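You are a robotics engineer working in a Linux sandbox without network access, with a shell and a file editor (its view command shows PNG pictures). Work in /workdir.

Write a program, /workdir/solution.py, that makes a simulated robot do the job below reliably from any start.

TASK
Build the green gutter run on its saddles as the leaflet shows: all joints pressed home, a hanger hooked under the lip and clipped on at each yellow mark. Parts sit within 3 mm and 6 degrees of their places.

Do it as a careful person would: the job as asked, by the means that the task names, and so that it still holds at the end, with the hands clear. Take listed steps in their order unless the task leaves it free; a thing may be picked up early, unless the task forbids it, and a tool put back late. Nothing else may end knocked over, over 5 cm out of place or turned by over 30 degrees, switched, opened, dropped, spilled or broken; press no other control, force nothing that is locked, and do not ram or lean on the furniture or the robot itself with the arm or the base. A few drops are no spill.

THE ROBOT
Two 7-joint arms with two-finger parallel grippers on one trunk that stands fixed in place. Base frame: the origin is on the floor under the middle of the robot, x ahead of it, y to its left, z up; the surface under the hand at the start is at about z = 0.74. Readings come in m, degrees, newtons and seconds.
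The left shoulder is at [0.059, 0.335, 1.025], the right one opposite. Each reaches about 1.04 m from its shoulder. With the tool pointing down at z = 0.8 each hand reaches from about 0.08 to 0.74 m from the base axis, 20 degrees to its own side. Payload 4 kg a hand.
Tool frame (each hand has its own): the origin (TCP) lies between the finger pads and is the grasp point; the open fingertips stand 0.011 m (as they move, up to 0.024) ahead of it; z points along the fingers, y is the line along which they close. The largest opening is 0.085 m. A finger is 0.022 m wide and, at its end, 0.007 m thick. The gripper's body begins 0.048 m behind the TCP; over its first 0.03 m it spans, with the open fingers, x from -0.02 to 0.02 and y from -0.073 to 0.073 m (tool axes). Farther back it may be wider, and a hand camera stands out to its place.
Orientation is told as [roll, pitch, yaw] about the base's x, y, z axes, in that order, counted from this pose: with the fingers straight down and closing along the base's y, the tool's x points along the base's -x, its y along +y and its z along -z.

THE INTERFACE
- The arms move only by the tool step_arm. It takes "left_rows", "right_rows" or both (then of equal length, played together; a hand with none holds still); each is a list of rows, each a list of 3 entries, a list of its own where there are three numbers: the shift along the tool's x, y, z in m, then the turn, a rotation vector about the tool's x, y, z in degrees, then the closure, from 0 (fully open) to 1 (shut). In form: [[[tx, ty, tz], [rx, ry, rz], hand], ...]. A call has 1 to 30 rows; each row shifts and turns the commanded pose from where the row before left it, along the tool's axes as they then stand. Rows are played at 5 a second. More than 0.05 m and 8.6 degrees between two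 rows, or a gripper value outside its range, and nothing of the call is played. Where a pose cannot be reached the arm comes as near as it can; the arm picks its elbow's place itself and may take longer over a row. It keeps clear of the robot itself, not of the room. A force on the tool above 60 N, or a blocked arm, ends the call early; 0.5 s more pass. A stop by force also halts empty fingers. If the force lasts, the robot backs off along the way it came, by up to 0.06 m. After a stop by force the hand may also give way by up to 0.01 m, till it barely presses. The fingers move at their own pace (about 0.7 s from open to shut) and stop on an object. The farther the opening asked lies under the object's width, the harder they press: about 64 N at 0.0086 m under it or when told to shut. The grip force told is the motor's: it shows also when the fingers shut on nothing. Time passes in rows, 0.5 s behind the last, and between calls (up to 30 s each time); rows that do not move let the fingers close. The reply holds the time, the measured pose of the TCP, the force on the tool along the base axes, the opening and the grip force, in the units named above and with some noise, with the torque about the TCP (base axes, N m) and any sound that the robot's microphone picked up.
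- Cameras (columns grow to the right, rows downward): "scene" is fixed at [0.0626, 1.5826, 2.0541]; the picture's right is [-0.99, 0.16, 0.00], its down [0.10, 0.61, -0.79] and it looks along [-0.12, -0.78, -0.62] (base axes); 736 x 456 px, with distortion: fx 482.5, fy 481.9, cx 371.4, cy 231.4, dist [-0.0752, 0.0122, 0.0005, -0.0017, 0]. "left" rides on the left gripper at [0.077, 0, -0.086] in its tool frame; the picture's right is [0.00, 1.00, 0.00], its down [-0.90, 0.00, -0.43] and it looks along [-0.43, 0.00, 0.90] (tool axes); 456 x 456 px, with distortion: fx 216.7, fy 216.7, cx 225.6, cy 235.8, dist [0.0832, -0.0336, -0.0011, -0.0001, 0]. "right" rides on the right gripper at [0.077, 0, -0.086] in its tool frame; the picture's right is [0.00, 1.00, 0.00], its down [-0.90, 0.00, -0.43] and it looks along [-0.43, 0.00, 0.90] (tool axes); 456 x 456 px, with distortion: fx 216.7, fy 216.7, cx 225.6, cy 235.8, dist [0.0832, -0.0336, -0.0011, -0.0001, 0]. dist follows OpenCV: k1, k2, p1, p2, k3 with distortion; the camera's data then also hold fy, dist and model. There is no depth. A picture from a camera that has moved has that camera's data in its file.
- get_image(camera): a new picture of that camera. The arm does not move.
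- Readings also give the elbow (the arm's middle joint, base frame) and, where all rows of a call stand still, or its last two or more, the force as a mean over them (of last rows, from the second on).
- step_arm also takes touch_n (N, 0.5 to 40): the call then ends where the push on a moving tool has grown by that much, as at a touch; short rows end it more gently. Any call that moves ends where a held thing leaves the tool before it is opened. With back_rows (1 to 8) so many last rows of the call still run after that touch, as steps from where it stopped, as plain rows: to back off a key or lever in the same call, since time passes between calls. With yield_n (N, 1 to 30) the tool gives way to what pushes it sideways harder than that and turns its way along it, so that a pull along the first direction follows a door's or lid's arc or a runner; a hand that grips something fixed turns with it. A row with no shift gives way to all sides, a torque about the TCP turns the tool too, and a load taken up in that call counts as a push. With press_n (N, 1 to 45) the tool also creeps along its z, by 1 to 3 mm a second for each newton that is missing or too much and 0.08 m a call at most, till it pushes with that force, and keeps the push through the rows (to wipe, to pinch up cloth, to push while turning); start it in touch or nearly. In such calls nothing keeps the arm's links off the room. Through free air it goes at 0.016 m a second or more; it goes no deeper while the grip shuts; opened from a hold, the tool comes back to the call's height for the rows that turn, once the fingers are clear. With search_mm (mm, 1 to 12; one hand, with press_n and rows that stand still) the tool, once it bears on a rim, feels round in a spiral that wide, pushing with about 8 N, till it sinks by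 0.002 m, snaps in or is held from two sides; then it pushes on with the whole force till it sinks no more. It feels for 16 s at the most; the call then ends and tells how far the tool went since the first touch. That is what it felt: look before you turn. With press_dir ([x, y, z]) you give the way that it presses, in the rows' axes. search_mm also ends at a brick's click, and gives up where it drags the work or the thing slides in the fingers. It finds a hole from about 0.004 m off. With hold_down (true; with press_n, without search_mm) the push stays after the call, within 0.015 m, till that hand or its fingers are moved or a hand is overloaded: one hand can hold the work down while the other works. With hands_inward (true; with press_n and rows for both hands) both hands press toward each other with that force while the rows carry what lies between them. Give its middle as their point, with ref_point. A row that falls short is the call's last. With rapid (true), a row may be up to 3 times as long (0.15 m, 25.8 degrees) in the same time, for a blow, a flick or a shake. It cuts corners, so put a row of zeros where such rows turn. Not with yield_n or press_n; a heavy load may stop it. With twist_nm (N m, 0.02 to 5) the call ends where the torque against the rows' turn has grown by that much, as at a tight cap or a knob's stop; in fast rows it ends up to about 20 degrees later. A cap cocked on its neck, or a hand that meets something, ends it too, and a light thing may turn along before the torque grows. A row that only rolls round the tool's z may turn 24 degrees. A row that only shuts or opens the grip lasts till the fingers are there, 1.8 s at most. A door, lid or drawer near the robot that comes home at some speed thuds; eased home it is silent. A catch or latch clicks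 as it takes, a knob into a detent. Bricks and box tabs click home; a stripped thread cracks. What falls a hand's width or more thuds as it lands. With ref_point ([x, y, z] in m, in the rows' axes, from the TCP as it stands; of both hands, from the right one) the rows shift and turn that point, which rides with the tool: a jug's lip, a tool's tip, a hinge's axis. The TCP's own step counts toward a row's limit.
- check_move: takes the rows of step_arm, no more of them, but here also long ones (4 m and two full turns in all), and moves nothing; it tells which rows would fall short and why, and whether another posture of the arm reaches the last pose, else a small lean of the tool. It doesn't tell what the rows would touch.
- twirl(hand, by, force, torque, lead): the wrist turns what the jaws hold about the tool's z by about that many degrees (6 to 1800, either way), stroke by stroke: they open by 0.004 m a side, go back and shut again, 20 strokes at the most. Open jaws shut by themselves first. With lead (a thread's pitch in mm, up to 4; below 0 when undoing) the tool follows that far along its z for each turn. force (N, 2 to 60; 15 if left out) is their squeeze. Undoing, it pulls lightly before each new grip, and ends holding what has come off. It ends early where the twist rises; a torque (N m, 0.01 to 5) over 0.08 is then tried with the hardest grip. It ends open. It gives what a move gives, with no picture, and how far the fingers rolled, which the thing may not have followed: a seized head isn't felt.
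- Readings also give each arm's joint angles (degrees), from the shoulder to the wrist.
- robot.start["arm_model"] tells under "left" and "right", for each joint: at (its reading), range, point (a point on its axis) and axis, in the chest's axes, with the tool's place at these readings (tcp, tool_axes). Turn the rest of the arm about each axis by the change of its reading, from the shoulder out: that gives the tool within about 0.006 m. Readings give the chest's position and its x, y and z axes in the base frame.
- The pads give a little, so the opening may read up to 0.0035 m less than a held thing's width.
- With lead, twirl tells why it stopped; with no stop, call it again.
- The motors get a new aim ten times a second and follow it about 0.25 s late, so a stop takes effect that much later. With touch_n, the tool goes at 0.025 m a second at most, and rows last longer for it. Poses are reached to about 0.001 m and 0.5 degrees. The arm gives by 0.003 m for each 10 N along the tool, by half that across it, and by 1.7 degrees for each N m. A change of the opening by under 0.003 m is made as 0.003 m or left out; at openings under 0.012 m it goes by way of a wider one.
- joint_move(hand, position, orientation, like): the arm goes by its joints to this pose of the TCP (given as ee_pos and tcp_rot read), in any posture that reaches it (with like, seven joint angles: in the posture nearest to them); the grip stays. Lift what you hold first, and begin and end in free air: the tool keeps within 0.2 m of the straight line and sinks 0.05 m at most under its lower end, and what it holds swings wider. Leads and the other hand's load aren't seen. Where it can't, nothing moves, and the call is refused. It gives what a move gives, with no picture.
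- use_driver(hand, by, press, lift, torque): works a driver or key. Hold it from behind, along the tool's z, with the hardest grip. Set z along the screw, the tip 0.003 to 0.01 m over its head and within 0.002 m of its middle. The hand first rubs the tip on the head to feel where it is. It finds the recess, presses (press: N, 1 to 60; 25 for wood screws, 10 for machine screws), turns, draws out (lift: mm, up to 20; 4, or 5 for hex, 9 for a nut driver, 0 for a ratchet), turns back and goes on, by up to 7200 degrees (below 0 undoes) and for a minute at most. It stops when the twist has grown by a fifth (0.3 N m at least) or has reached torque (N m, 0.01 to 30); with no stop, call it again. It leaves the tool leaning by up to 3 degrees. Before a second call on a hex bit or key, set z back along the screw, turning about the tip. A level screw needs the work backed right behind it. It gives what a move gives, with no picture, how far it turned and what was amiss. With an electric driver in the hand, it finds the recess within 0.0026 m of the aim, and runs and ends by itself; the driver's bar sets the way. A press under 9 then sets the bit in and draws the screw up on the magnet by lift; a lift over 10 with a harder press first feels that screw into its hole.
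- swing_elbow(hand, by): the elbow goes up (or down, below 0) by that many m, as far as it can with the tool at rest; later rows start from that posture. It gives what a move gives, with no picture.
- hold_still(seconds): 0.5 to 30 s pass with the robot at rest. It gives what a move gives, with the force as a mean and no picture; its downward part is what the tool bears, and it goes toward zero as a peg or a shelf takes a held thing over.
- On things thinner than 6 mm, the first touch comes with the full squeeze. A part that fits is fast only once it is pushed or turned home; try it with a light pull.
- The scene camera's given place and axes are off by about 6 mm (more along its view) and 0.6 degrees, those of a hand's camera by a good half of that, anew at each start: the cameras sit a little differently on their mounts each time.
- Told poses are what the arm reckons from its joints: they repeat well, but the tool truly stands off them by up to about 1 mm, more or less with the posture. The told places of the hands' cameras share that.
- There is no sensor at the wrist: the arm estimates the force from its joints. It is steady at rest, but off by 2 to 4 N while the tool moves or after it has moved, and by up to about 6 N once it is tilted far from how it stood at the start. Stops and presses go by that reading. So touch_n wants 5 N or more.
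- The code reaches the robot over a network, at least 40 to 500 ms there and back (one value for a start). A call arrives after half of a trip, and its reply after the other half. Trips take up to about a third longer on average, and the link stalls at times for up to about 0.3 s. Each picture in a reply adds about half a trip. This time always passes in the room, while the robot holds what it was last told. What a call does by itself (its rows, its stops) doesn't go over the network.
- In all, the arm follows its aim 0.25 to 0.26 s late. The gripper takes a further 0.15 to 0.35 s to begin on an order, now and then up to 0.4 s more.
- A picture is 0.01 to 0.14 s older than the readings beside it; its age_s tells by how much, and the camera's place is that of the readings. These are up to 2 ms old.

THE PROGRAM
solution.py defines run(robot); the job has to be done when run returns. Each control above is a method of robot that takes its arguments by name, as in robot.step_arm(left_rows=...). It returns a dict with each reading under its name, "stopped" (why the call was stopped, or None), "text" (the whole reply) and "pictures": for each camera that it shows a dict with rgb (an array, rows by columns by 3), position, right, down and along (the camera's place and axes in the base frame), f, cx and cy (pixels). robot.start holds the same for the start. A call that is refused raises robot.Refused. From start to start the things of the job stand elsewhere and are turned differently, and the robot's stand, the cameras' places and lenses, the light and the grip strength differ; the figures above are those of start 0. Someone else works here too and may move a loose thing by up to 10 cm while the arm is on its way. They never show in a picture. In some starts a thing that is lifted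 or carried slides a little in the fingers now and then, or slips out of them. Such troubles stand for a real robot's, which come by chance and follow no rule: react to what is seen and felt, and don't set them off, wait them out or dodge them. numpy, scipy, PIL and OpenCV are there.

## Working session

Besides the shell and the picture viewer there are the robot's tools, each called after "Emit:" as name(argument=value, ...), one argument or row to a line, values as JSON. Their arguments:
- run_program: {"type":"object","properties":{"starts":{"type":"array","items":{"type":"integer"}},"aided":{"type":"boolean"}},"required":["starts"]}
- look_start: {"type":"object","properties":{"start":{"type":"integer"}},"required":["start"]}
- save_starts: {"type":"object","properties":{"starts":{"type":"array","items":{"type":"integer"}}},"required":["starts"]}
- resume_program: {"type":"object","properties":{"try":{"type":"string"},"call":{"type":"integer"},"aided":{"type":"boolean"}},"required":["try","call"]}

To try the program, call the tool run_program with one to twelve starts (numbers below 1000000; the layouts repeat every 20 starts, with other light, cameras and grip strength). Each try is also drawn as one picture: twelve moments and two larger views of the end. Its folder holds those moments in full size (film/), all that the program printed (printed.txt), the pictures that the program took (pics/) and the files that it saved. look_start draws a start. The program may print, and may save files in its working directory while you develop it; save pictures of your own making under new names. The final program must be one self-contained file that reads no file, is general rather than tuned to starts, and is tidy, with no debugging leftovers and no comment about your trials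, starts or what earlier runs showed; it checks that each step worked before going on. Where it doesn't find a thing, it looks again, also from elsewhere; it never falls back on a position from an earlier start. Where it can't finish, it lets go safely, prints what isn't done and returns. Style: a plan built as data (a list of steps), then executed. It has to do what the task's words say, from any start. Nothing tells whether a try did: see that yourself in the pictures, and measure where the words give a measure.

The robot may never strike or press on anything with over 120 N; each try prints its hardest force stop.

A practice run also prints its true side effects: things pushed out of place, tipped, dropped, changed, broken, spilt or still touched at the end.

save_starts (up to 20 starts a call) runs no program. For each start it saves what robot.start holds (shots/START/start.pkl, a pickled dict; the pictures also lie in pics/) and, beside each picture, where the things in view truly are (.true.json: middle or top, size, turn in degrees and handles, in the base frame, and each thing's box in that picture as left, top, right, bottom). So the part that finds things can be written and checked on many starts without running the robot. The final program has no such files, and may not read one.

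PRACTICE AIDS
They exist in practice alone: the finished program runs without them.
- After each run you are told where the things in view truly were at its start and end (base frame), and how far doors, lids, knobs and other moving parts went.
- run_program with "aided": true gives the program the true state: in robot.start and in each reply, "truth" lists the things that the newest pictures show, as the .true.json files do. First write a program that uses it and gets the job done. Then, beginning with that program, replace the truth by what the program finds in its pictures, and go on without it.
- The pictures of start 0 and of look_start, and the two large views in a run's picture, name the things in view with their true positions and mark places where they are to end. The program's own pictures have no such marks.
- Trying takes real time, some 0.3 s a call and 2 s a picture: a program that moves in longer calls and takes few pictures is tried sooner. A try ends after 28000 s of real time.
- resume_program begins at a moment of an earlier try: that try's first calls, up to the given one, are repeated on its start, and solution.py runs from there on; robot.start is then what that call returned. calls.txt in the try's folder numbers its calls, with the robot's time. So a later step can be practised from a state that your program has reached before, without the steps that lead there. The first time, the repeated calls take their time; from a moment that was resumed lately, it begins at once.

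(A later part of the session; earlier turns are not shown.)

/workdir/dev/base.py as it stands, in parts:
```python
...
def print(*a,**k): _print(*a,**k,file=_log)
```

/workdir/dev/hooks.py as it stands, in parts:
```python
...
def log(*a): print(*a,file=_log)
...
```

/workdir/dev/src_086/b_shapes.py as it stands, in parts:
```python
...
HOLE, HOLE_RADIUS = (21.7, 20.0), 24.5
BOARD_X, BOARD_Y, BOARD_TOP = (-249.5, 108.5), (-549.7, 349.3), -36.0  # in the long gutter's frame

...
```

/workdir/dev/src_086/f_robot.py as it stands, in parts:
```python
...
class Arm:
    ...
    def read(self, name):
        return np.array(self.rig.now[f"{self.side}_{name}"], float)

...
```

Emit:
run_program(
  starts=[317,318,319,320,321,333],
  aided=true,
)

```text
start 317: the program ran to its end; ended at 719 s after 381 calls; force stops 0; side effects: none; picture: runs/087_start317/film.png
truly, at the start (base frame, m): long green gutter middle [0.571, 0.1, 0.833], turned -90.0 degrees; hidden hanger middle [0.407, 0.09, 0.773], turned -90.0 degrees; hidden hanger middle [0.407, 0.015, 0.773], turned -90.0 degrees; hidden hanger middle [0.388, -0.048, 0.773], turned -90.0 degrees; wire leaf strainer middle [0.567, 0.426, 0.789], turned 63.0 degrees; green slip joiner middle [0.407, -0.156, 0.799], turned 0.0 degrees; short green gutter middle [0.407, -0.33, 0.797], turned 0.0 degrees; green left-hand end cap middle [0.572, 0.367, 0.8], turned -180.0 degrees; green right-hand end cap middle [0.572, -0.365, 0.8], turned 0.0 degrees; drop outlet middle [0.45, 0.171, 0.768], turned -163.0 degrees; gutter kit board middle [0.5, 0.0, 0.768], turned -90.0 degrees; orange crew t-shirt middle [0.833, -0.303, 0.784], its own corners (two of the hem, then the upper outer ends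) [[0.927, -0.295, 0.743], [0.823, -0.322, 0.742], [0.914, -0.174, 0.752], [0.902, -0.362, 0.741]], the middle of its top edge [0.723, -0.271, 0.744], 12% lying open
truly, at the end (base frame, m): long green gutter middle [0.571, 0.1, 0.833], turned -90.0 degrees; hidden hanger middle [0.574, 0.216, 0.871], turned -90.0 degrees; hidden hanger middle [0.574, 0.026, 0.871], turned -90.0 degrees; hidden hanger middle [0.573, -0.164, 0.87], turned -90.0 degrees; wire leaf strainer middle [0.594, 0.122, 0.81], turned 109.0 degrees; green slip joiner middle [0.571, -0.061, 0.831], turned 0.0 degrees; short green gutter middle [0.571, -0.157, 0.833], turned 0.0 degrees; green left-hand end cap middle [0.571, 0.256, 0.831], turned 180.0 degrees; green right-hand end cap middle [0.571, -0.247, 0.831], turned 0.0 degrees; drop outlet middle [0.593, 0.12, 0.777], turned -164.0 degrees; clip middle [0.637, 0.216, 0.872], turned to -3.9 degrees (shut -6.0, open 25.0); clip middle [0.637, -0.164, 0.871], turned to -1.5 degrees (shut -6.0, open 25.0); clip middle [0.637, 0.026, 0.872], turned to -3.9 degrees (shut -6.0, open 25.0); gutter kit board middle [0.5, 0.0, 0.768], turned -90.0 degrees; gutter leaflet middle [0.826, 0.196, 0.873], turned -83.0 degrees; orange crew t-shirt middle [0.833, -0.303, 0.784], its own corners (two of the hem, then the upper outer ends) [[0.927, -0.295, 0.743], [0.823, -0.322, 0.742], [0.914, -0.174, 0.752], [0.902, -0.362, 0.741]], the middle of its top edge [0.723, -0.271, 0.744], 12% lying open
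truly, parts that move: clip turns from -6 (shut) to 25 (open) degrees: -6 at the start, -6 to -6 on the way, -6 at the end; clip turns from -6 (shut) to 25 (open) degrees: -6 at the start, -6 to -6 on the way, -6 at the end; clip turns from -6 (shut) to 25 (open) degrees: -6 at the start, -6 to -6 on the way, -6 at the end; clip turns from -6 (shut) to 25 (open) degrees: -6 at the start, -6 to 0.8 on the way, -1.5 at the end; clip turns from -6 (shut) to 25 (open) degrees: -6 at the start, -6 to -6 on the way, -6 at the end; clip turns from -6 (shut) to 25 (open) degrees: -1.2 at the start, -1.2 to -1.2 on the way, -1.2 at the end; clip turns from -6 (shut) to 25 (open) degrees: -6 at the start, -6 to -6 on the way, -6 at the end; clip turns from -6 (shut) to 25 (open) degrees: -6 at the start, -6 to -6 on the way, -6 at the end
the gutter run is built

start 318: the program ran to its end; ended at 638 s after 379 calls; force stops 0; side effects: none; picture: runs/087_start318/film.png
truly, at the start (base frame, m): long green gutter middle [0.62, 0.2, 0.833], turned -90.0 degrees; hidden hanger middle [0.457, 0.19, 0.773], turned -90.0 degrees; hidden hanger middle [0.453, 0.125, 0.773], turned -100.0 degrees; hidden hanger middle [0.432, 0.015, 0.773], turned -81.0 degrees; wire leaf strainer middle [0.46, 0.39, 0.789], turned 90.0 degrees; green slip joiner middle [0.457, -0.056, 0.799], turned 0.0 degrees; short green gutter middle [0.457, -0.23, 0.797], turned 0.0 degrees; green left-hand end cap middle [0.622, 0.468, 0.8], turned -180.0 degrees; green right-hand end cap middle [0.622, -0.265, 0.8], turned 0.0 degrees; drop outlet middle [0.473, 0.297, 0.768], turned 117.0 degrees; gutter kit board middle [0.55, 0.1, 0.768], turned -90.0 degrees
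truly, at the end (base frame, m): long green gutter middle [0.62, 0.201, 0.833], turned -90.0 degrees; hidden hanger middle [0.623, 0.126, 0.871], turned -90.0 degrees; hidden hanger middle [0.623, 0.316, 0.871], turned -90.0 degrees; hidden hanger middle [0.623, -0.063, 0.87], turned -90.0 degrees; wire leaf strainer middle [0.642, 0.221, 0.81], turned 84.0 degrees; green slip joiner middle [0.62, 0.04, 0.831], turned 0.0 degrees; short green gutter middle [0.62, -0.056, 0.833], turned 0.0 degrees; green left-hand end cap middle [0.62, 0.356, 0.831], turned -180.0 degrees; green right-hand end cap middle [0.62, -0.147, 0.831], turned 0.0 degrees; drop outlet middle [0.642, 0.221, 0.777], turned 113.0 degrees; clip middle [0.686, 0.316, 0.872], turned to -3.9 degrees (shut -6.0, open 25.0); clip middle [0.687, -0.063, 0.87], turned to -1.5 degrees (shut -6.0, open 25.0); clip middle [0.687, 0.126, 0.872], turned to -3.9 degrees (shut -6.0, open 25.0); gutter kit board middle [0.55, 0.1, 0.768], turned -90.0 degrees; orange crew t-shirt middle [0.883, -0.202, 0.784], its own corners (two of the hem, then the upper outer ends) [[0.977, -0.194, 0.743], [0.873, -0.221, 0.742], [0.964, -0.073, 0.752], [0.952, -0.262, 0.741]], the middle of its top edge [0.773, -0.17, 0.744], 12% lying open; gutter leaflet middle [0.936, 0.186, 0.873], turned -105.0 degrees
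truly, parts that move: clip turns from -6 (shut) to 25 (open) degrees: -6 at the start, -6 to 1.5 on the way, -1.5 at the end; clip turns from -6 (shut) to 25 (open) degrees: -6 at the start, -6 to -6 on the way, -6 at the end; clip turns from -6 (shut) to 25 (open) degrees: -6 at the start, -6 to -6 on the way, -6 at the end; clip turns from -6 (shut) to 25 (open) degrees: -6 at the start, -6 to -6 on the way, -6 at the end; clip turns from -6 (shut) to 25 (open) degrees: -6 at the start, -6 to -6 on the way, -6 at the end; clip turns from -6 (shut) to 25 (open) degrees: -6 at the start, -6 to -6 on the way, -6 at the end; clip turns from -6 (shut) to 25 (open) degrees: -1.2 at the start, -1.2 to -1.2 on the way, -1.2 at the end; clip turns from -6 (shut) to 25 (open) degrees: -6 at the start, -6 to -6 on the way, -6 at the end
the gutter run is built

start 319: the program ran to its end; ended at 651 s after 376 calls; force stops 0; side effects: none; picture: runs/087_start319/film.png
truly, at the start (base frame, m): long green gutter middle [0.62, 0.05, 0.833], turned -90.0 degrees; hidden hanger middle [0.457, 0.04, 0.773], turned -90.0 degrees; hidden hanger middle [0.45, -0.016, 0.773], turned -108.0 degrees; hidden hanger middle [0.437, -0.121, 0.773], turned -121.0 degrees; wire leaf strainer middle [0.43, 0.32, 0.789], turned 147.0 degrees; green slip joiner middle [0.457, -0.206, 0.799], turned 0.0 degrees; short green gutter middle [0.457, -0.38, 0.797], turned 0.0 degrees; green left-hand end cap middle [0.622, 0.318, 0.8], turned -180.0 degrees; green right-hand end cap middle [0.622, -0.415, 0.8], turned 0.0 degrees; drop outlet middle [0.519, 0.155, 0.768], turned 121.0 degrees; gutter kit board middle [0.55, -0.05, 0.768], turned -90.0 degrees
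truly, at the end (base frame, m): long green gutter middle [0.621, 0.05, 0.833], turned -90.0 degrees; hidden hanger middle [0.623, -0.024, 0.871], turned -90.0 degrees; hidden hanger middle [0.623, 0.164, 0.871], turned -90.0 degrees; hidden hanger middle [0.623, -0.215, 0.87], turned -90.0 degrees; wire leaf strainer middle [0.643, 0.07, 0.81], turned 150.0 degrees; green slip joiner middle [0.621, -0.111, 0.831], turned 0.0 degrees; short green gutter middle [0.621, -0.207, 0.833], turned 0.0 degrees; green left-hand end cap middle [0.62, 0.206, 0.831], turned -180.0 degrees; green right-hand end cap middle [0.621, -0.298, 0.831], turned 0.0 degrees; drop outlet middle [0.642, 0.07, 0.777], turned 132.0 degrees; clip middle [0.687, -0.214, 0.871], turned to -1.5 degrees (shut -6.0, open 25.0); clip middle [0.687, -0.024, 0.872], turned to -3.9 degrees (shut -6.0, open 25.0); gutter kit board middle [0.55, -0.05, 0.768], turned -90.0 degrees; orange crew t-shirt middle [0.883, -0.352, 0.784], its own corners (two of the hem, then the upper outer ends) [[0.977, -0.344, 0.743], [0.873, -0.371, 0.742], [0.964, -0.223, 0.752], [0.952, -0.412, 0.741]], the middle of its top edge [0.773, -0.32, 0.744], 12% lying open; gutter leaflet middle [0.951, 0.033, 0.873], turned -79.0 degrees
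truly, parts that move: clip turns from -6 (shut) to 25 (open) degrees: -6 at the start, -6 to -6 on the way, -6 at the end; clip turns from -6 (shut) to 25 (open) degrees: -6 at the start, -6 to -6 on the way, -6 at the end; clip turns from -6 (shut) to 25 (open) degrees: -6 at the start, -6 to -6 on the way, -6 at the end; clip turns from -6 (shut) to 25 (open) degrees: -6 at the start, -6 to 2.8 on the way, -3.9 at the end; clip turns from -6 (shut) to 25 (open) degrees: -6 at the start, -6 to -6 on the way, -6 at the end; clip turns from -6 (shut) to 25 (open) degrees: -6 at the start, -6 to -6 on the way, -6 at the end; clip turns from -6 (shut) to 25 (open) degrees: -6 at the start, -6 to -6 on the way, -6 at the end; clip turns from -6 (shut) to 25 (open) degrees: -6 at the start, -6 to -6 on the way, -6 at the end
the gutter run is built

start 320: the program ran to its end; ended at 582 s after 361 calls; force stops 0; side effects: none; picture: runs/087_start320/film.png
truly, at the start (base frame, m): long green gutter middle [0.521, 0.1, 0.833], turned -90.0 degrees; hidden hanger middle [0.357, 0.09, 0.773], turned -90.0 degrees; hidden hanger middle [0.332, 0.026, 0.773], turned -90.0 degrees; hidden hanger middle [0.357, -0.06, 0.773], turned -90.0 degrees; wire leaf strainer middle [0.341, 0.386, 0.789], turned -112.0 degrees; green slip joiner middle [0.357, -0.156, 0.799], turned 0.0 degrees; short green gutter middle [0.357, -0.33, 0.797], turned 0.0 degrees; green left-hand end cap middle [0.522, 0.367, 0.8], turned -180.0 degrees; green right-hand end cap middle [0.522, -0.365, 0.8], turned 0.0 degrees; drop outlet middle [0.301, 0.18, 0.768], turned 64.0 degrees; gutter kit board middle [0.45, 0.0, 0.768], turned -90.0 degrees
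truly, at the end (base frame, m): long green gutter middle [0.52, 0.099, 0.833], turned -90.0 degrees; hidden hanger middle [0.523, 0.025, 0.871], turned -90.0 degrees; hidden hanger middle [0.523, 0.214, 0.871], turned -90.0 degrees; hidden hanger middle [0.523, -0.164, 0.87], turned -90.0 degrees; wire leaf strainer middle [0.542, 0.117, 0.81], turned -75.0 degrees; green slip joiner middle [0.52, -0.062, 0.831], turned 0.0 degrees; short green gutter middle [0.52, -0.158, 0.833], turned 0.0 degrees; green left-hand end cap middle [0.52, 0.255, 0.831], turned 180.0 degrees; green right-hand end cap middle [0.52, -0.249, 0.831], turned 0.0 degrees; drop outlet middle [0.542, 0.119, 0.777], turned 45.0 degrees; clip middle [0.587, 0.214, 0.872], turned to -3.9 degrees (shut -6.0, open 25.0); clip middle [0.587, -0.164, 0.871], turned to -1.5 degrees (shut -6.0, open 25.0); clip middle [0.587, 0.025, 0.872], turned to -3.9 degrees (shut -6.0, open 25.0); gutter kit board middle [0.45, 0.0, 0.768], turned -90.0 degrees; orange crew t-shirt middle [0.783, -0.303, 0.784], its own corners (two of the hem, then the upper outer ends) [[0.877, -0.295, 0.743], [0.773, -0.322, 0.742], [0.864, -0.174, 0.752], [0.852, -0.362, 0.741]], the middle of its top edge [0.673, -0.271, 0.744], 12% lying open; gutter leaflet middle [0.819, 0.167, 0.873], turned -105.0 degrees
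truly, parts that move: clip turns from -6 (shut) to 25 (open) degrees: -6 at the start, -6 to -6 on the way, -6 at the end; clip turns from -6 (shut) to 25 (open) degrees: -6 at the start, -6 to -6 on the way, -6 at the end; clip turns from -6 (shut) to 25 (open) degrees: -6 at the start, -6 to 1 on the way, -1.5 at the end; clip turns from -6 (shut) to 25 (open) degrees: -6 at the start, -6 to -6 on the way, -6 at the end; clip turns from -6 (shut) to 25 (open) degrees: -6 at the start, -6 to -6 on the way, -6 at the end; clip turns from -6 (shut) to 25 (open) degrees: -6 at the start, -6 to -6 on the way, -6 at the end; clip turns from -6 (shut) to 25 (open) degrees: -6 at the start, -6 to -6 on the way, -6 at the end; clip turns from -6 (shut) to 25 (open) degrees: -6 at the start, -6 to -6 on the way, -6 at the end
the gutter run is built

start 321: the program ran to its end; ended at 667 s after 373 calls; force stops 0; side effects: none; picture: runs/087_start321/film.png
truly, at the start (base frame, m): long green gutter middle [0.571, 0.2, 0.833], turned -90.0 degrees; hidden hanger middle [0.373, 0.203, 0.773], turned -107.0 degrees; hidden hanger middle [0.407, 0.115, 0.773], turned -90.0 degrees; hidden hanger middle [0.388, 0.031, 0.773], turned -112.0 degrees; wire leaf strainer middle [0.41, 0.39, 0.789], turned 90.0 degrees; green slip joiner middle [0.407, -0.056, 0.799], turned 0.0 degrees; short green gutter middle [0.407, -0.23, 0.797], turned 0.0 degrees; green left-hand end cap middle [0.572, 0.467, 0.8], turned -180.0 degrees; green right-hand end cap middle [0.572, -0.265, 0.8], turned 0.0 degrees; drop outlet middle [0.416, 0.312, 0.768], turned 71.0 degrees; gutter kit board middle [0.5, 0.1, 0.768], turned -90.0 degrees
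truly, at the end (base frame, m): long green gutter middle [0.571, 0.2, 0.833], turned -90.0 degrees; hidden hanger middle [0.574, 0.314, 0.871], turned -90.0 degrees; hidden hanger middle [0.573, 0.125, 0.871], turned -90.0 degrees; hidden hanger middle [0.573, -0.065, 0.87], turned -90.0 degrees; wire leaf strainer middle [0.594, 0.22, 0.81], turned 96.0 degrees; green slip joiner middle [0.571, 0.039, 0.831], turned 0.0 degrees; short green gutter middle [0.57, -0.057, 0.833], turned 0.0 degrees; green left-hand end cap middle [0.571, 0.356, 0.831], turned 180.0 degrees; green right-hand end cap middle [0.57, -0.148, 0.831], turned 0.0 degrees; drop outlet middle [0.592, 0.22, 0.777], turned 52.0 degrees; clip middle [0.637, 0.314, 0.872], turned to -3.9 degrees (shut -6.0, open 25.0); clip middle [0.637, -0.065, 0.871], turned to -1.5 degrees (shut -6.0, open 25.0); clip middle [0.637, 0.125, 0.872], turned to -3.9 degrees (shut -6.0, open 25.0); gutter kit board middle [0.5, 0.1, 0.768], turned -90.0 degrees; gutter leaflet middle [0.848, 0.221, 0.873], turned -78.0 degrees; orange crew t-shirt middle [0.833, -0.203, 0.784], its own corners (two of the hem, then the upper outer ends) [[0.927, -0.195, 0.743], [0.823, -0.222, 0.742], [0.914, -0.074, 0.752], [0.902, -0.262, 0.741]], the middle of its top edge [0.723, -0.171, 0.744], 12% lying open
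truly, parts that move: clip turns from -6 (shut) to 25 (open) degrees: -6 at the start, -6 to -1.2 on the way, -1.5 at the end; clip turns from -6 (shut) to 25 (open) degrees: -6 at the start, -6 to -6 on the way, -6 at the end; clip turns from -6 (shut) to 25 (open) degrees: -6 at the start, -6 to -6 on the way, -6 at the end; clip turns from -6 (shut) to 25 (open) degrees: -6 at the start, -6 to -6 on the way, -6 at the end; clip turns from -6 (shut) to 25 (open) degrees: -6 at the start, -6 to -6 on the way, -6 at the end; clip turns from -6 (shut) to 25 (open) degrees: -6 at the start, -6 to -6 on the way, -6 at the end; clip turns from -6 (shut) to 25 (open) degrees: -6 at the start, -6 to -6 on the way, -6 at the end; clip turns from -6 (shut) to 25 (open) degrees: -6 at the start, -6 to -6 on the way, -6 at the end
the gutter run is built

start 333: the program ran to its end; ended at 842 s after 440 calls; force stops 0; side effects: none; picture: runs/087_start333/film.png
truly, at the start (base frame, m): long green gutter middle [0.521, 0.1, 0.833], turned -90.0 degrees; hidden hanger middle [0.357, 0.09, 0.773], turned -90.0 degrees; hidden hanger middle [0.365, 0.031, 0.773], turned -104.0 degrees; hidden hanger middle [0.357, -0.06, 0.773], turned -90.0 degrees; wire leaf strainer middle [0.52, 0.439, 0.789], turned 147.0 degrees; green slip joiner middle [0.357, -0.156, 0.799], turned 0.0 degrees; short green gutter middle [0.357, -0.33, 0.797], turned 0.0 degrees; green left-hand end cap middle [0.522, 0.367, 0.8], turned -180.0 degrees; green right-hand end cap middle [0.522, -0.365, 0.8], turned 0.0 degrees; drop outlet middle [0.393, 0.153, 0.768], turned -84.0 degrees; gutter kit board middle [0.45, 0.0, 0.768], turned -90.0 degrees; clip middle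 [0.42, 0.09, 0.774], turned to -6.0 degrees (shut -6.0, open 25.0)
truly, at the end (base frame, m): long green gutter middle [0.52, 0.097, 0.833], turned -90.0 degrees; hidden hanger middle [0.523, 0.21, 0.871], turned -90.0 degrees; hidden hanger middle [0.523, 0.02, 0.871], turned -90.0 degrees; hidden hanger middle [0.523, -0.167, 0.87], turned -90.0 degrees; wire leaf strainer middle [0.541, 0.116, 0.81], turned -173.0 degrees; green slip joiner middle [0.52, -0.065, 0.831], turned 0.0 degrees; short green gutter middle [0.52, -0.161, 0.833], turned 0.0 degrees; green left-hand end cap middle [0.52, 0.252, 0.831], turned -180.0 degrees; green right-hand end cap middle [0.52, -0.251, 0.831], turned 0.0 degrees; drop outlet middle [0.542, 0.117, 0.777], turned -79.0 degrees; clip middle [0.587, 0.21, 0.872], turned to -3.9 degrees (shut -6.0, open 25.0); clip middle [0.587, -0.167, 0.871], turned to -1.5 degrees (shut -6.0, open 25.0); clip middle [0.587, 0.02, 0.872], turned to -3.9 degrees (shut -6.0, open 25.0); gutter kit board middle [0.45, 0.0, 0.768], turned -90.0 degrees; orange crew t-shirt middle [0.783, -0.303, 0.784], its own corners (two of the hem, then the upper outer ends) [[0.877, -0.295, 0.743], [0.773, -0.322, 0.742], [0.864, -0.174, 0.752], [0.852, -0.362, 0.741]], the middle of its top edge [0.673, -0.271, 0.744], 12% lying open; gutter leaflet middle [0.849, 0.138, 0.873], turned -105.0 degrees
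truly, parts that move: clip turns from -6 (shut) to 25 (open) degrees: -6 at the start, -6 to 1.9 on the way, -1.5 at the end; clip turns from -6 (shut) to 25 (open) degrees: -6 at the start, -6 to -6 on the way, -6 at the end; clip turns from -6 (shut) to 25 (open) degrees: -6 at the start, -6 to -6 on the way, -6 at the end; clip turns from -6 (shut) to 25 (open) degrees: -6 at the start, -6 to -6 on the way, -6 at the end; clip turns from -6 (shut) to 25 (open) degrees: -6 at the start, -6 to -6 on the way, -6 at the end; clip turns from -6 (shut) to 25 (open) degrees: -6 at the start, -6 to -6 on the way, -6 at the end; clip turns from -6 (shut) to 25 (open) degrees: -1.2 at the start, -1.4 to -1.2 on the way, -1.4 at the end; clip turns from -6 (shut) to 25 (open) degrees: -6 at the start, -6 to -6 on the way, -6 at the end
press the short gutter into the joiner: the short gutter has slipped out of the hand
the gutter run is built
```

```bash
cd /workdir; awk '/=== set the run/{p=1} p' runs/087_start333/log.txt | grep -v " look " | sed -E 's/\[ +/[/g; s/ +/ /g; s/long gutter/run/' | cut -c1-170; grep -m6 -E "fit .*(board|long gutter)" runs/087_start333/log.txt | sed -E 's/\[ +/[/g; s/ +/ /g'
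```

```text
=== set the run in its place on the saddles (state 406)
--- centre_run [] real 1106
--- inspect [] real 1106
#407 [781] L[-114.2 148.9 168. ][-0.3 -24.8 180.1] F[-1 0 2] w14.9 d1.0 R[-114.9 -200.3 168.1][-0. -24.9 179.9] F[0 0 0] w14.9 d0.1 
#410 [784] L[-31.9 60. 201.4][-0. 0. 180.2] F[1 -1 0] w14.9 d1.1 R[-33.1 -340.4 200.5][0.1 0.2 179.8] F[0 0 0] w14.9 d0.7 
 fit 0.68 n866 board [-69.8 -101.5 -19.4] [0. 0. -0.] moved[0.3 -1. -0. ] 
 fit 0.48 n1079 run [3.1 -2.9 44.8] [0. 0. -0.2] moved[1.3 -0.5 -0. ] err[1.1 -0.9 -0.2] y-90.0 t0
 fit 0.45 n1130 run [3. -3.1 44.8] [0. 0. -0.2] moved[1.3 14.3 -0. ] err[1. -1.1 -0.2] y-90.0 t0
 fit 0.21 n1058 run [2.9 -29.1 44.8] [0. 0. -0.1] moved[1.1 3.3 -0. ] err[0.9 -27.1 -0.2] y-90.0 t0
 fit 0.22 n1077 run [2.8 -46.4 44.8] [0. 0. -0.1] moved[1.1 0.9 0. ] err[0.8 -44.4 -0.2] y-90.0 t0
 fit 0.42 n1054 run [3. -2.6 44.8] [0. 0. -0.2] moved[1.3 -15.2 -0. ] err[1. -0.6 -0.2] y-90.0 t0
 fit 0.56 n1077 run [2.8 -3.6 43.7] [0.2 0.3 -0.2] moved[-0.3 -1.2 -3.9] err[0.8 -1.6 -1.3] y-90.0 t0
 fit 0.56 n1081 run [2.5 -3.5 43.2] [0.2 0.8 -0.2] moved[2. -1.2 -4.3] err[0.5 -1.5 -1.8] y-90.0 t0
--- hold ['left'] real 1120
#413 [794] L[-32.4 59.8 201.4][-0. 0. 180.2] F[0 0 0] w85.3 d0.6 
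#414 [798] L[65.5 66.8 115.6][-0.1 0.1 270. ] F[0 1 1] w85.3 d0.7 
 fit 0.18 n173 run [4.2 -4.1 44.8] [0. 0. -0.3] moved[1.1 -1.2 0. ] err[2.2 -2.1 -0.2] y-90.0 t0
#416 [801] L[65.7 66.8 116.1][-0.2 0.1 270. ] F[0 1 1] w18.0 d0.5 
#417 [802] L[65.7 66.8 118.2][-0.2 0.1 270. ] F[0 0 1] w18.0 d0.7 
#418 [803] L[64.5 67. 118.1][0.3 -0. 269.4] F[0 1 1] w18.0 d0.5 
#419 [806] L[64.8 67. 69.3][0.3 -0. 269.5] F[1 0 0] w18.0 d0.8 
#420 [808] L[65.1 67. 69.6][0.3 -0. 269.7] F[2 0 0] w2.5 d0.5 
--- hold ['right'] real 1137
#421 [810] R[-33.3 -340. 200.8][0.1 0.1 179.8] F[0 -1 0] w85.3 d0.5 
#422 [814] R[63.7 -314.2 115.2][-0.3 0.1 269.4] F[1 0 -1] w85.3 d1.1 
 fit 0.69 n206 run [3.5 -1.6 44.8] [0. 0. -0.2] moved[0.5 1.3 -0. ] err[1.5 1.4 -0.2] y-90.0 t0
#424 [816] R[63.8 -314.1 115.2][-0.2 0. 269.4] F[1 0 0] w17.7 d0.1 
#425 [817] R[63.9 -312. 117.8][0.3 -0.1 269.9] F[0 0 -1] w17.7 d0.3 
#426 [820] R[63.8 -311.1 70. ][-0.2 0. 269.9] F[1 -1 2] w17.7 d0.8 
#427 [822] R[63.7 -311.1 70. ][-0.2 0. 269.8] F[1 -1 2] w2.5 d0.8 
#428 [823] L[63.3 66.5 69.5][0.3 -0. 269.9] F[2 0 0] w2.5 d0.4 R[63.6 -311.7 69.9][-0.2 0. 269.9] F[1 1 0] w2.5 d0.3 
#429 [824] L[62.1 66.6 69.6][0.3 -0. 269.9] F[0 0 0] w18.0 d0.8 
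#430 [826] R[63.7 -311.9 69.9][-0.2 0. 269.9] F[1 0 -1] w18.0 d0.5 
#431 [827] L[62.7 66.7 139.8][0.3 -0.1 269.9] F[-1 0 1] w18.0 d0.7 
#432 [829] L[62.7 66.7 139.5][0.3 -0. 269.9] F[-1 0 1] w85.3 d0.7 
#433 [831] R[63.4 -311.6 140.4][-0.2 0. 269.9] F[0 1 -2] w18.0 d0.5 
#434 [833] R[63.4 -311.6 140.1][-0.2 0.1 269.9] F[0 1 -2] w84.9 d0.3 
--- inspect [] real 1182
#435 [838] L[-114.4 149.6 167.9][-0.5 -25.1 180. ] F[-1 0 1] w85.3 d1.0 R[-114.8 -202.2 169.2][0.1 -25. 180. ] F[0 1 -2] w84.9 d1.4 
#438 [841] L[-33.2 58.8 201. ][-0.1 -0.1 180.1] F[-1 0 0] w85.3 d0.5 R[-33. -342.2 201.2][-0. 0. 180.4] F[1 1 -2] w85.3 d0.9 
 fit 0.70 n916 board [-69.8 -101.4 -19.4] [0. 0. 0.] moved[-0. 0.1 -0. ] 
 fit 0.51 n1057 run [1.1 -3.6 44.8] [0. 0. 0.1] moved[-0.6 -1.2 -0. ] err[1.1 -0.6 -0.2] y-90.0 t0
 fit 0.72 n3393 long gutter [0.8 -0.5 44.8] [0. 0. 0.] moved[-0.1 1.3 -0. ] err[-0.2 -0.5 -0.2] y-90.0 t0
 fit 0.72 n2121 board [-70.5 -99.9 -19.4] [0. 0. 0.] moved[-0.1 0.9 -0. ] 
 fit 0.85 n1264 long gutter [1. -0.7 44.8] [0. 0. 0.] moved[0.1 -0.2 0. ] err[-0. -0.7 -0.2] y-90.0 t0
 fit 0.90 n144 long gutter [0.6 -0.5 44.8] [0. 0. -0.] moved[-0.4 0.2 0. ] err[-0.4 -0.5 -0.2] y-90.0 t0
 fit 0.63 n72 long gutter [1.7 0.1 44.8] [0. 0. -0.1] moved[1.1 0.6 -0. ] err[0.7 0.1 -0.2] y-90.0 t0
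 fit 0.90 n142 long gutter [2. -44.4 44.8] [0. 0. -0.1] moved[0.4 0.2 0. ] err[0. -0.4 -0.2] y-90.0 t0
```

```bash
cd /workdir; cat > dev/cent.py <<'E'
import re,glob,sys,numpy as np
np.set_printoptions(suppress=True,precision=1,linewidth=200)
def nums(s): return np.array([float(x) for x in s.split()])
for d in sorted(sum((glob.glob(f'/workdir/runs/{r}_*') for r in sys.argv[1:]),[])):
    L=open(d+'/log.txt').read()
    if '=== set the run' not in L: continue
    B=re.findall(r'fit (\S+) n\d+ board \[([^]]*)\]',L); first=L[:L.index('=== press the joiner')]
    R0=re.findall(r'fit (\S+) n\d+ long gutter \[([^]]*)\].*err\[([^]]*)\]',first)[-1]
    last=L[L.rindex('--- inspect'):]; R=max(re.findall(r'fit (\S+) n\d+ long gutter \[([^]]*)\].*err\[([^]]*)\]',last)[:5])
    t0=nums(R0[1])-nums(R0[2]); t1=nums(R[1])-nums(R[2])
    print(d[-12:],'board',B[0][0],nums(B[0][1]),B[-1][0],(nums(B[-1][1])-nums(B[0][1]))[:2],'run err',nums(R0[2])[:2],R[0],nums(R[2])[:2],'true move',(t1-t0)[:2],'rounds',L[L.rindex('=== set the run'):].count('--- inspect')-1)
E
python3 dev/cent.py 077 078 083 087 | sed -E 's/\[ +/[/g; s/ +/ /g'
```

```text
Traceback (most recent call last):
  File "/workdir/dev/cent.py", line 8, in <module>
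    R0=re.findall(r'fit (\S+) n\d+ long gutter \[([^]]*)\].*err\[([^]]*)\]',first)[-1]
       ~~~~~~~~~~~~~~~~~~~~~~~~~~~~~~~~~~~~~~~~~~~~~~~~~~~~~~~~~~~~~~~~~~~~~~~~~~~^^^^
IndexError: list index out of range
```

```bash
cd /workdir; ls; wc -l src/*.py; cat build.sh; cat dev/cent.py; ls runs | tail -20
```

```text
__pycache__
build.sh
dev
pics
runs
shots
solution.py
src
start0
tab.py
tab.txt
tab2.py
    89 src/a_base.py
   160 src/b_shapes.py
   141 src/c_camera.py
   235 src/d_fit.py
    90 src/e_search.py
   213 src/f_robot.py
   104 src/g_parts.py
   278 src/h_bench.py
   269 src/i_hands.py
   455 src/j_steps.py
  2034 total
#!/bin/bash
cd /workdir
if [ "$1" = final ]; then cat src/[a-y]_*.py | grep -v "# DEV" > solution.py
else (cat src/[a-y]_*.py; echo "STEPS_LOGGED='survey find_board read_marks centre_run take seek squeeze press_down relay recover put_down free_up hold inspect set_down'.split()"; cat dev/hooks.py; [ -n "$1" ] && cat $1) > solution.py; fi
python3 -m py_compile solution.py
import re,glob,sys,numpy as np
np.set_printoptions(suppress=True,precision=1,linewidth=200)
def nums(s): return np.array([float(x) for x in s.split()])
for d in sorted(sum((glob.glob(f'/workdir/runs/{r}_*') for r in sys.argv[1:]),[])):
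    L=open(d+'/log.txt').read()
    if '=== set the run' not in L: continue
    B=re.findall(r'fit (\S+) n\d+ board \[([^]]*)\]',L); first=L[:L.index('=== press the joiner')]
    R0=re.findall(r'fit (\S+) n\d+ long gutter \[([^]]*)\].*err\[([^]]*)\]',first)[-1]
    last=L[L.rindex('--- inspect'):]; R=max(re.findall(r'fit (\S+) n\d+ long gutter \[([^]]*)\].*err\[([^]]*)\]',last)[:5])
    t0=nums(R0[1])-nums(R0[2]); t1=nums(R[1])-nums(R[2])
    print(d[-12:],'board',B[0][0],nums(B[0][1]),B[-1][0],(nums(B[-1][1])-nums(B[0][1]))[:2],'run err',nums(R0[2])[:2],R[0],nums(R[2])[:2],'true move',(t1-t0)[:2],'rounds',L[L.rindex('=== set the run'):].count('--- inspect')-1)
078_start312
079_start306
080_start306
081_start306
082_start306
083_start311
083_start313
083_start314
083_start315
083_start316
083_start332
084_start313
085_start313
086_start313
087_start317
087_start318
087_start319
087_start320
087_start321
087_start333
```

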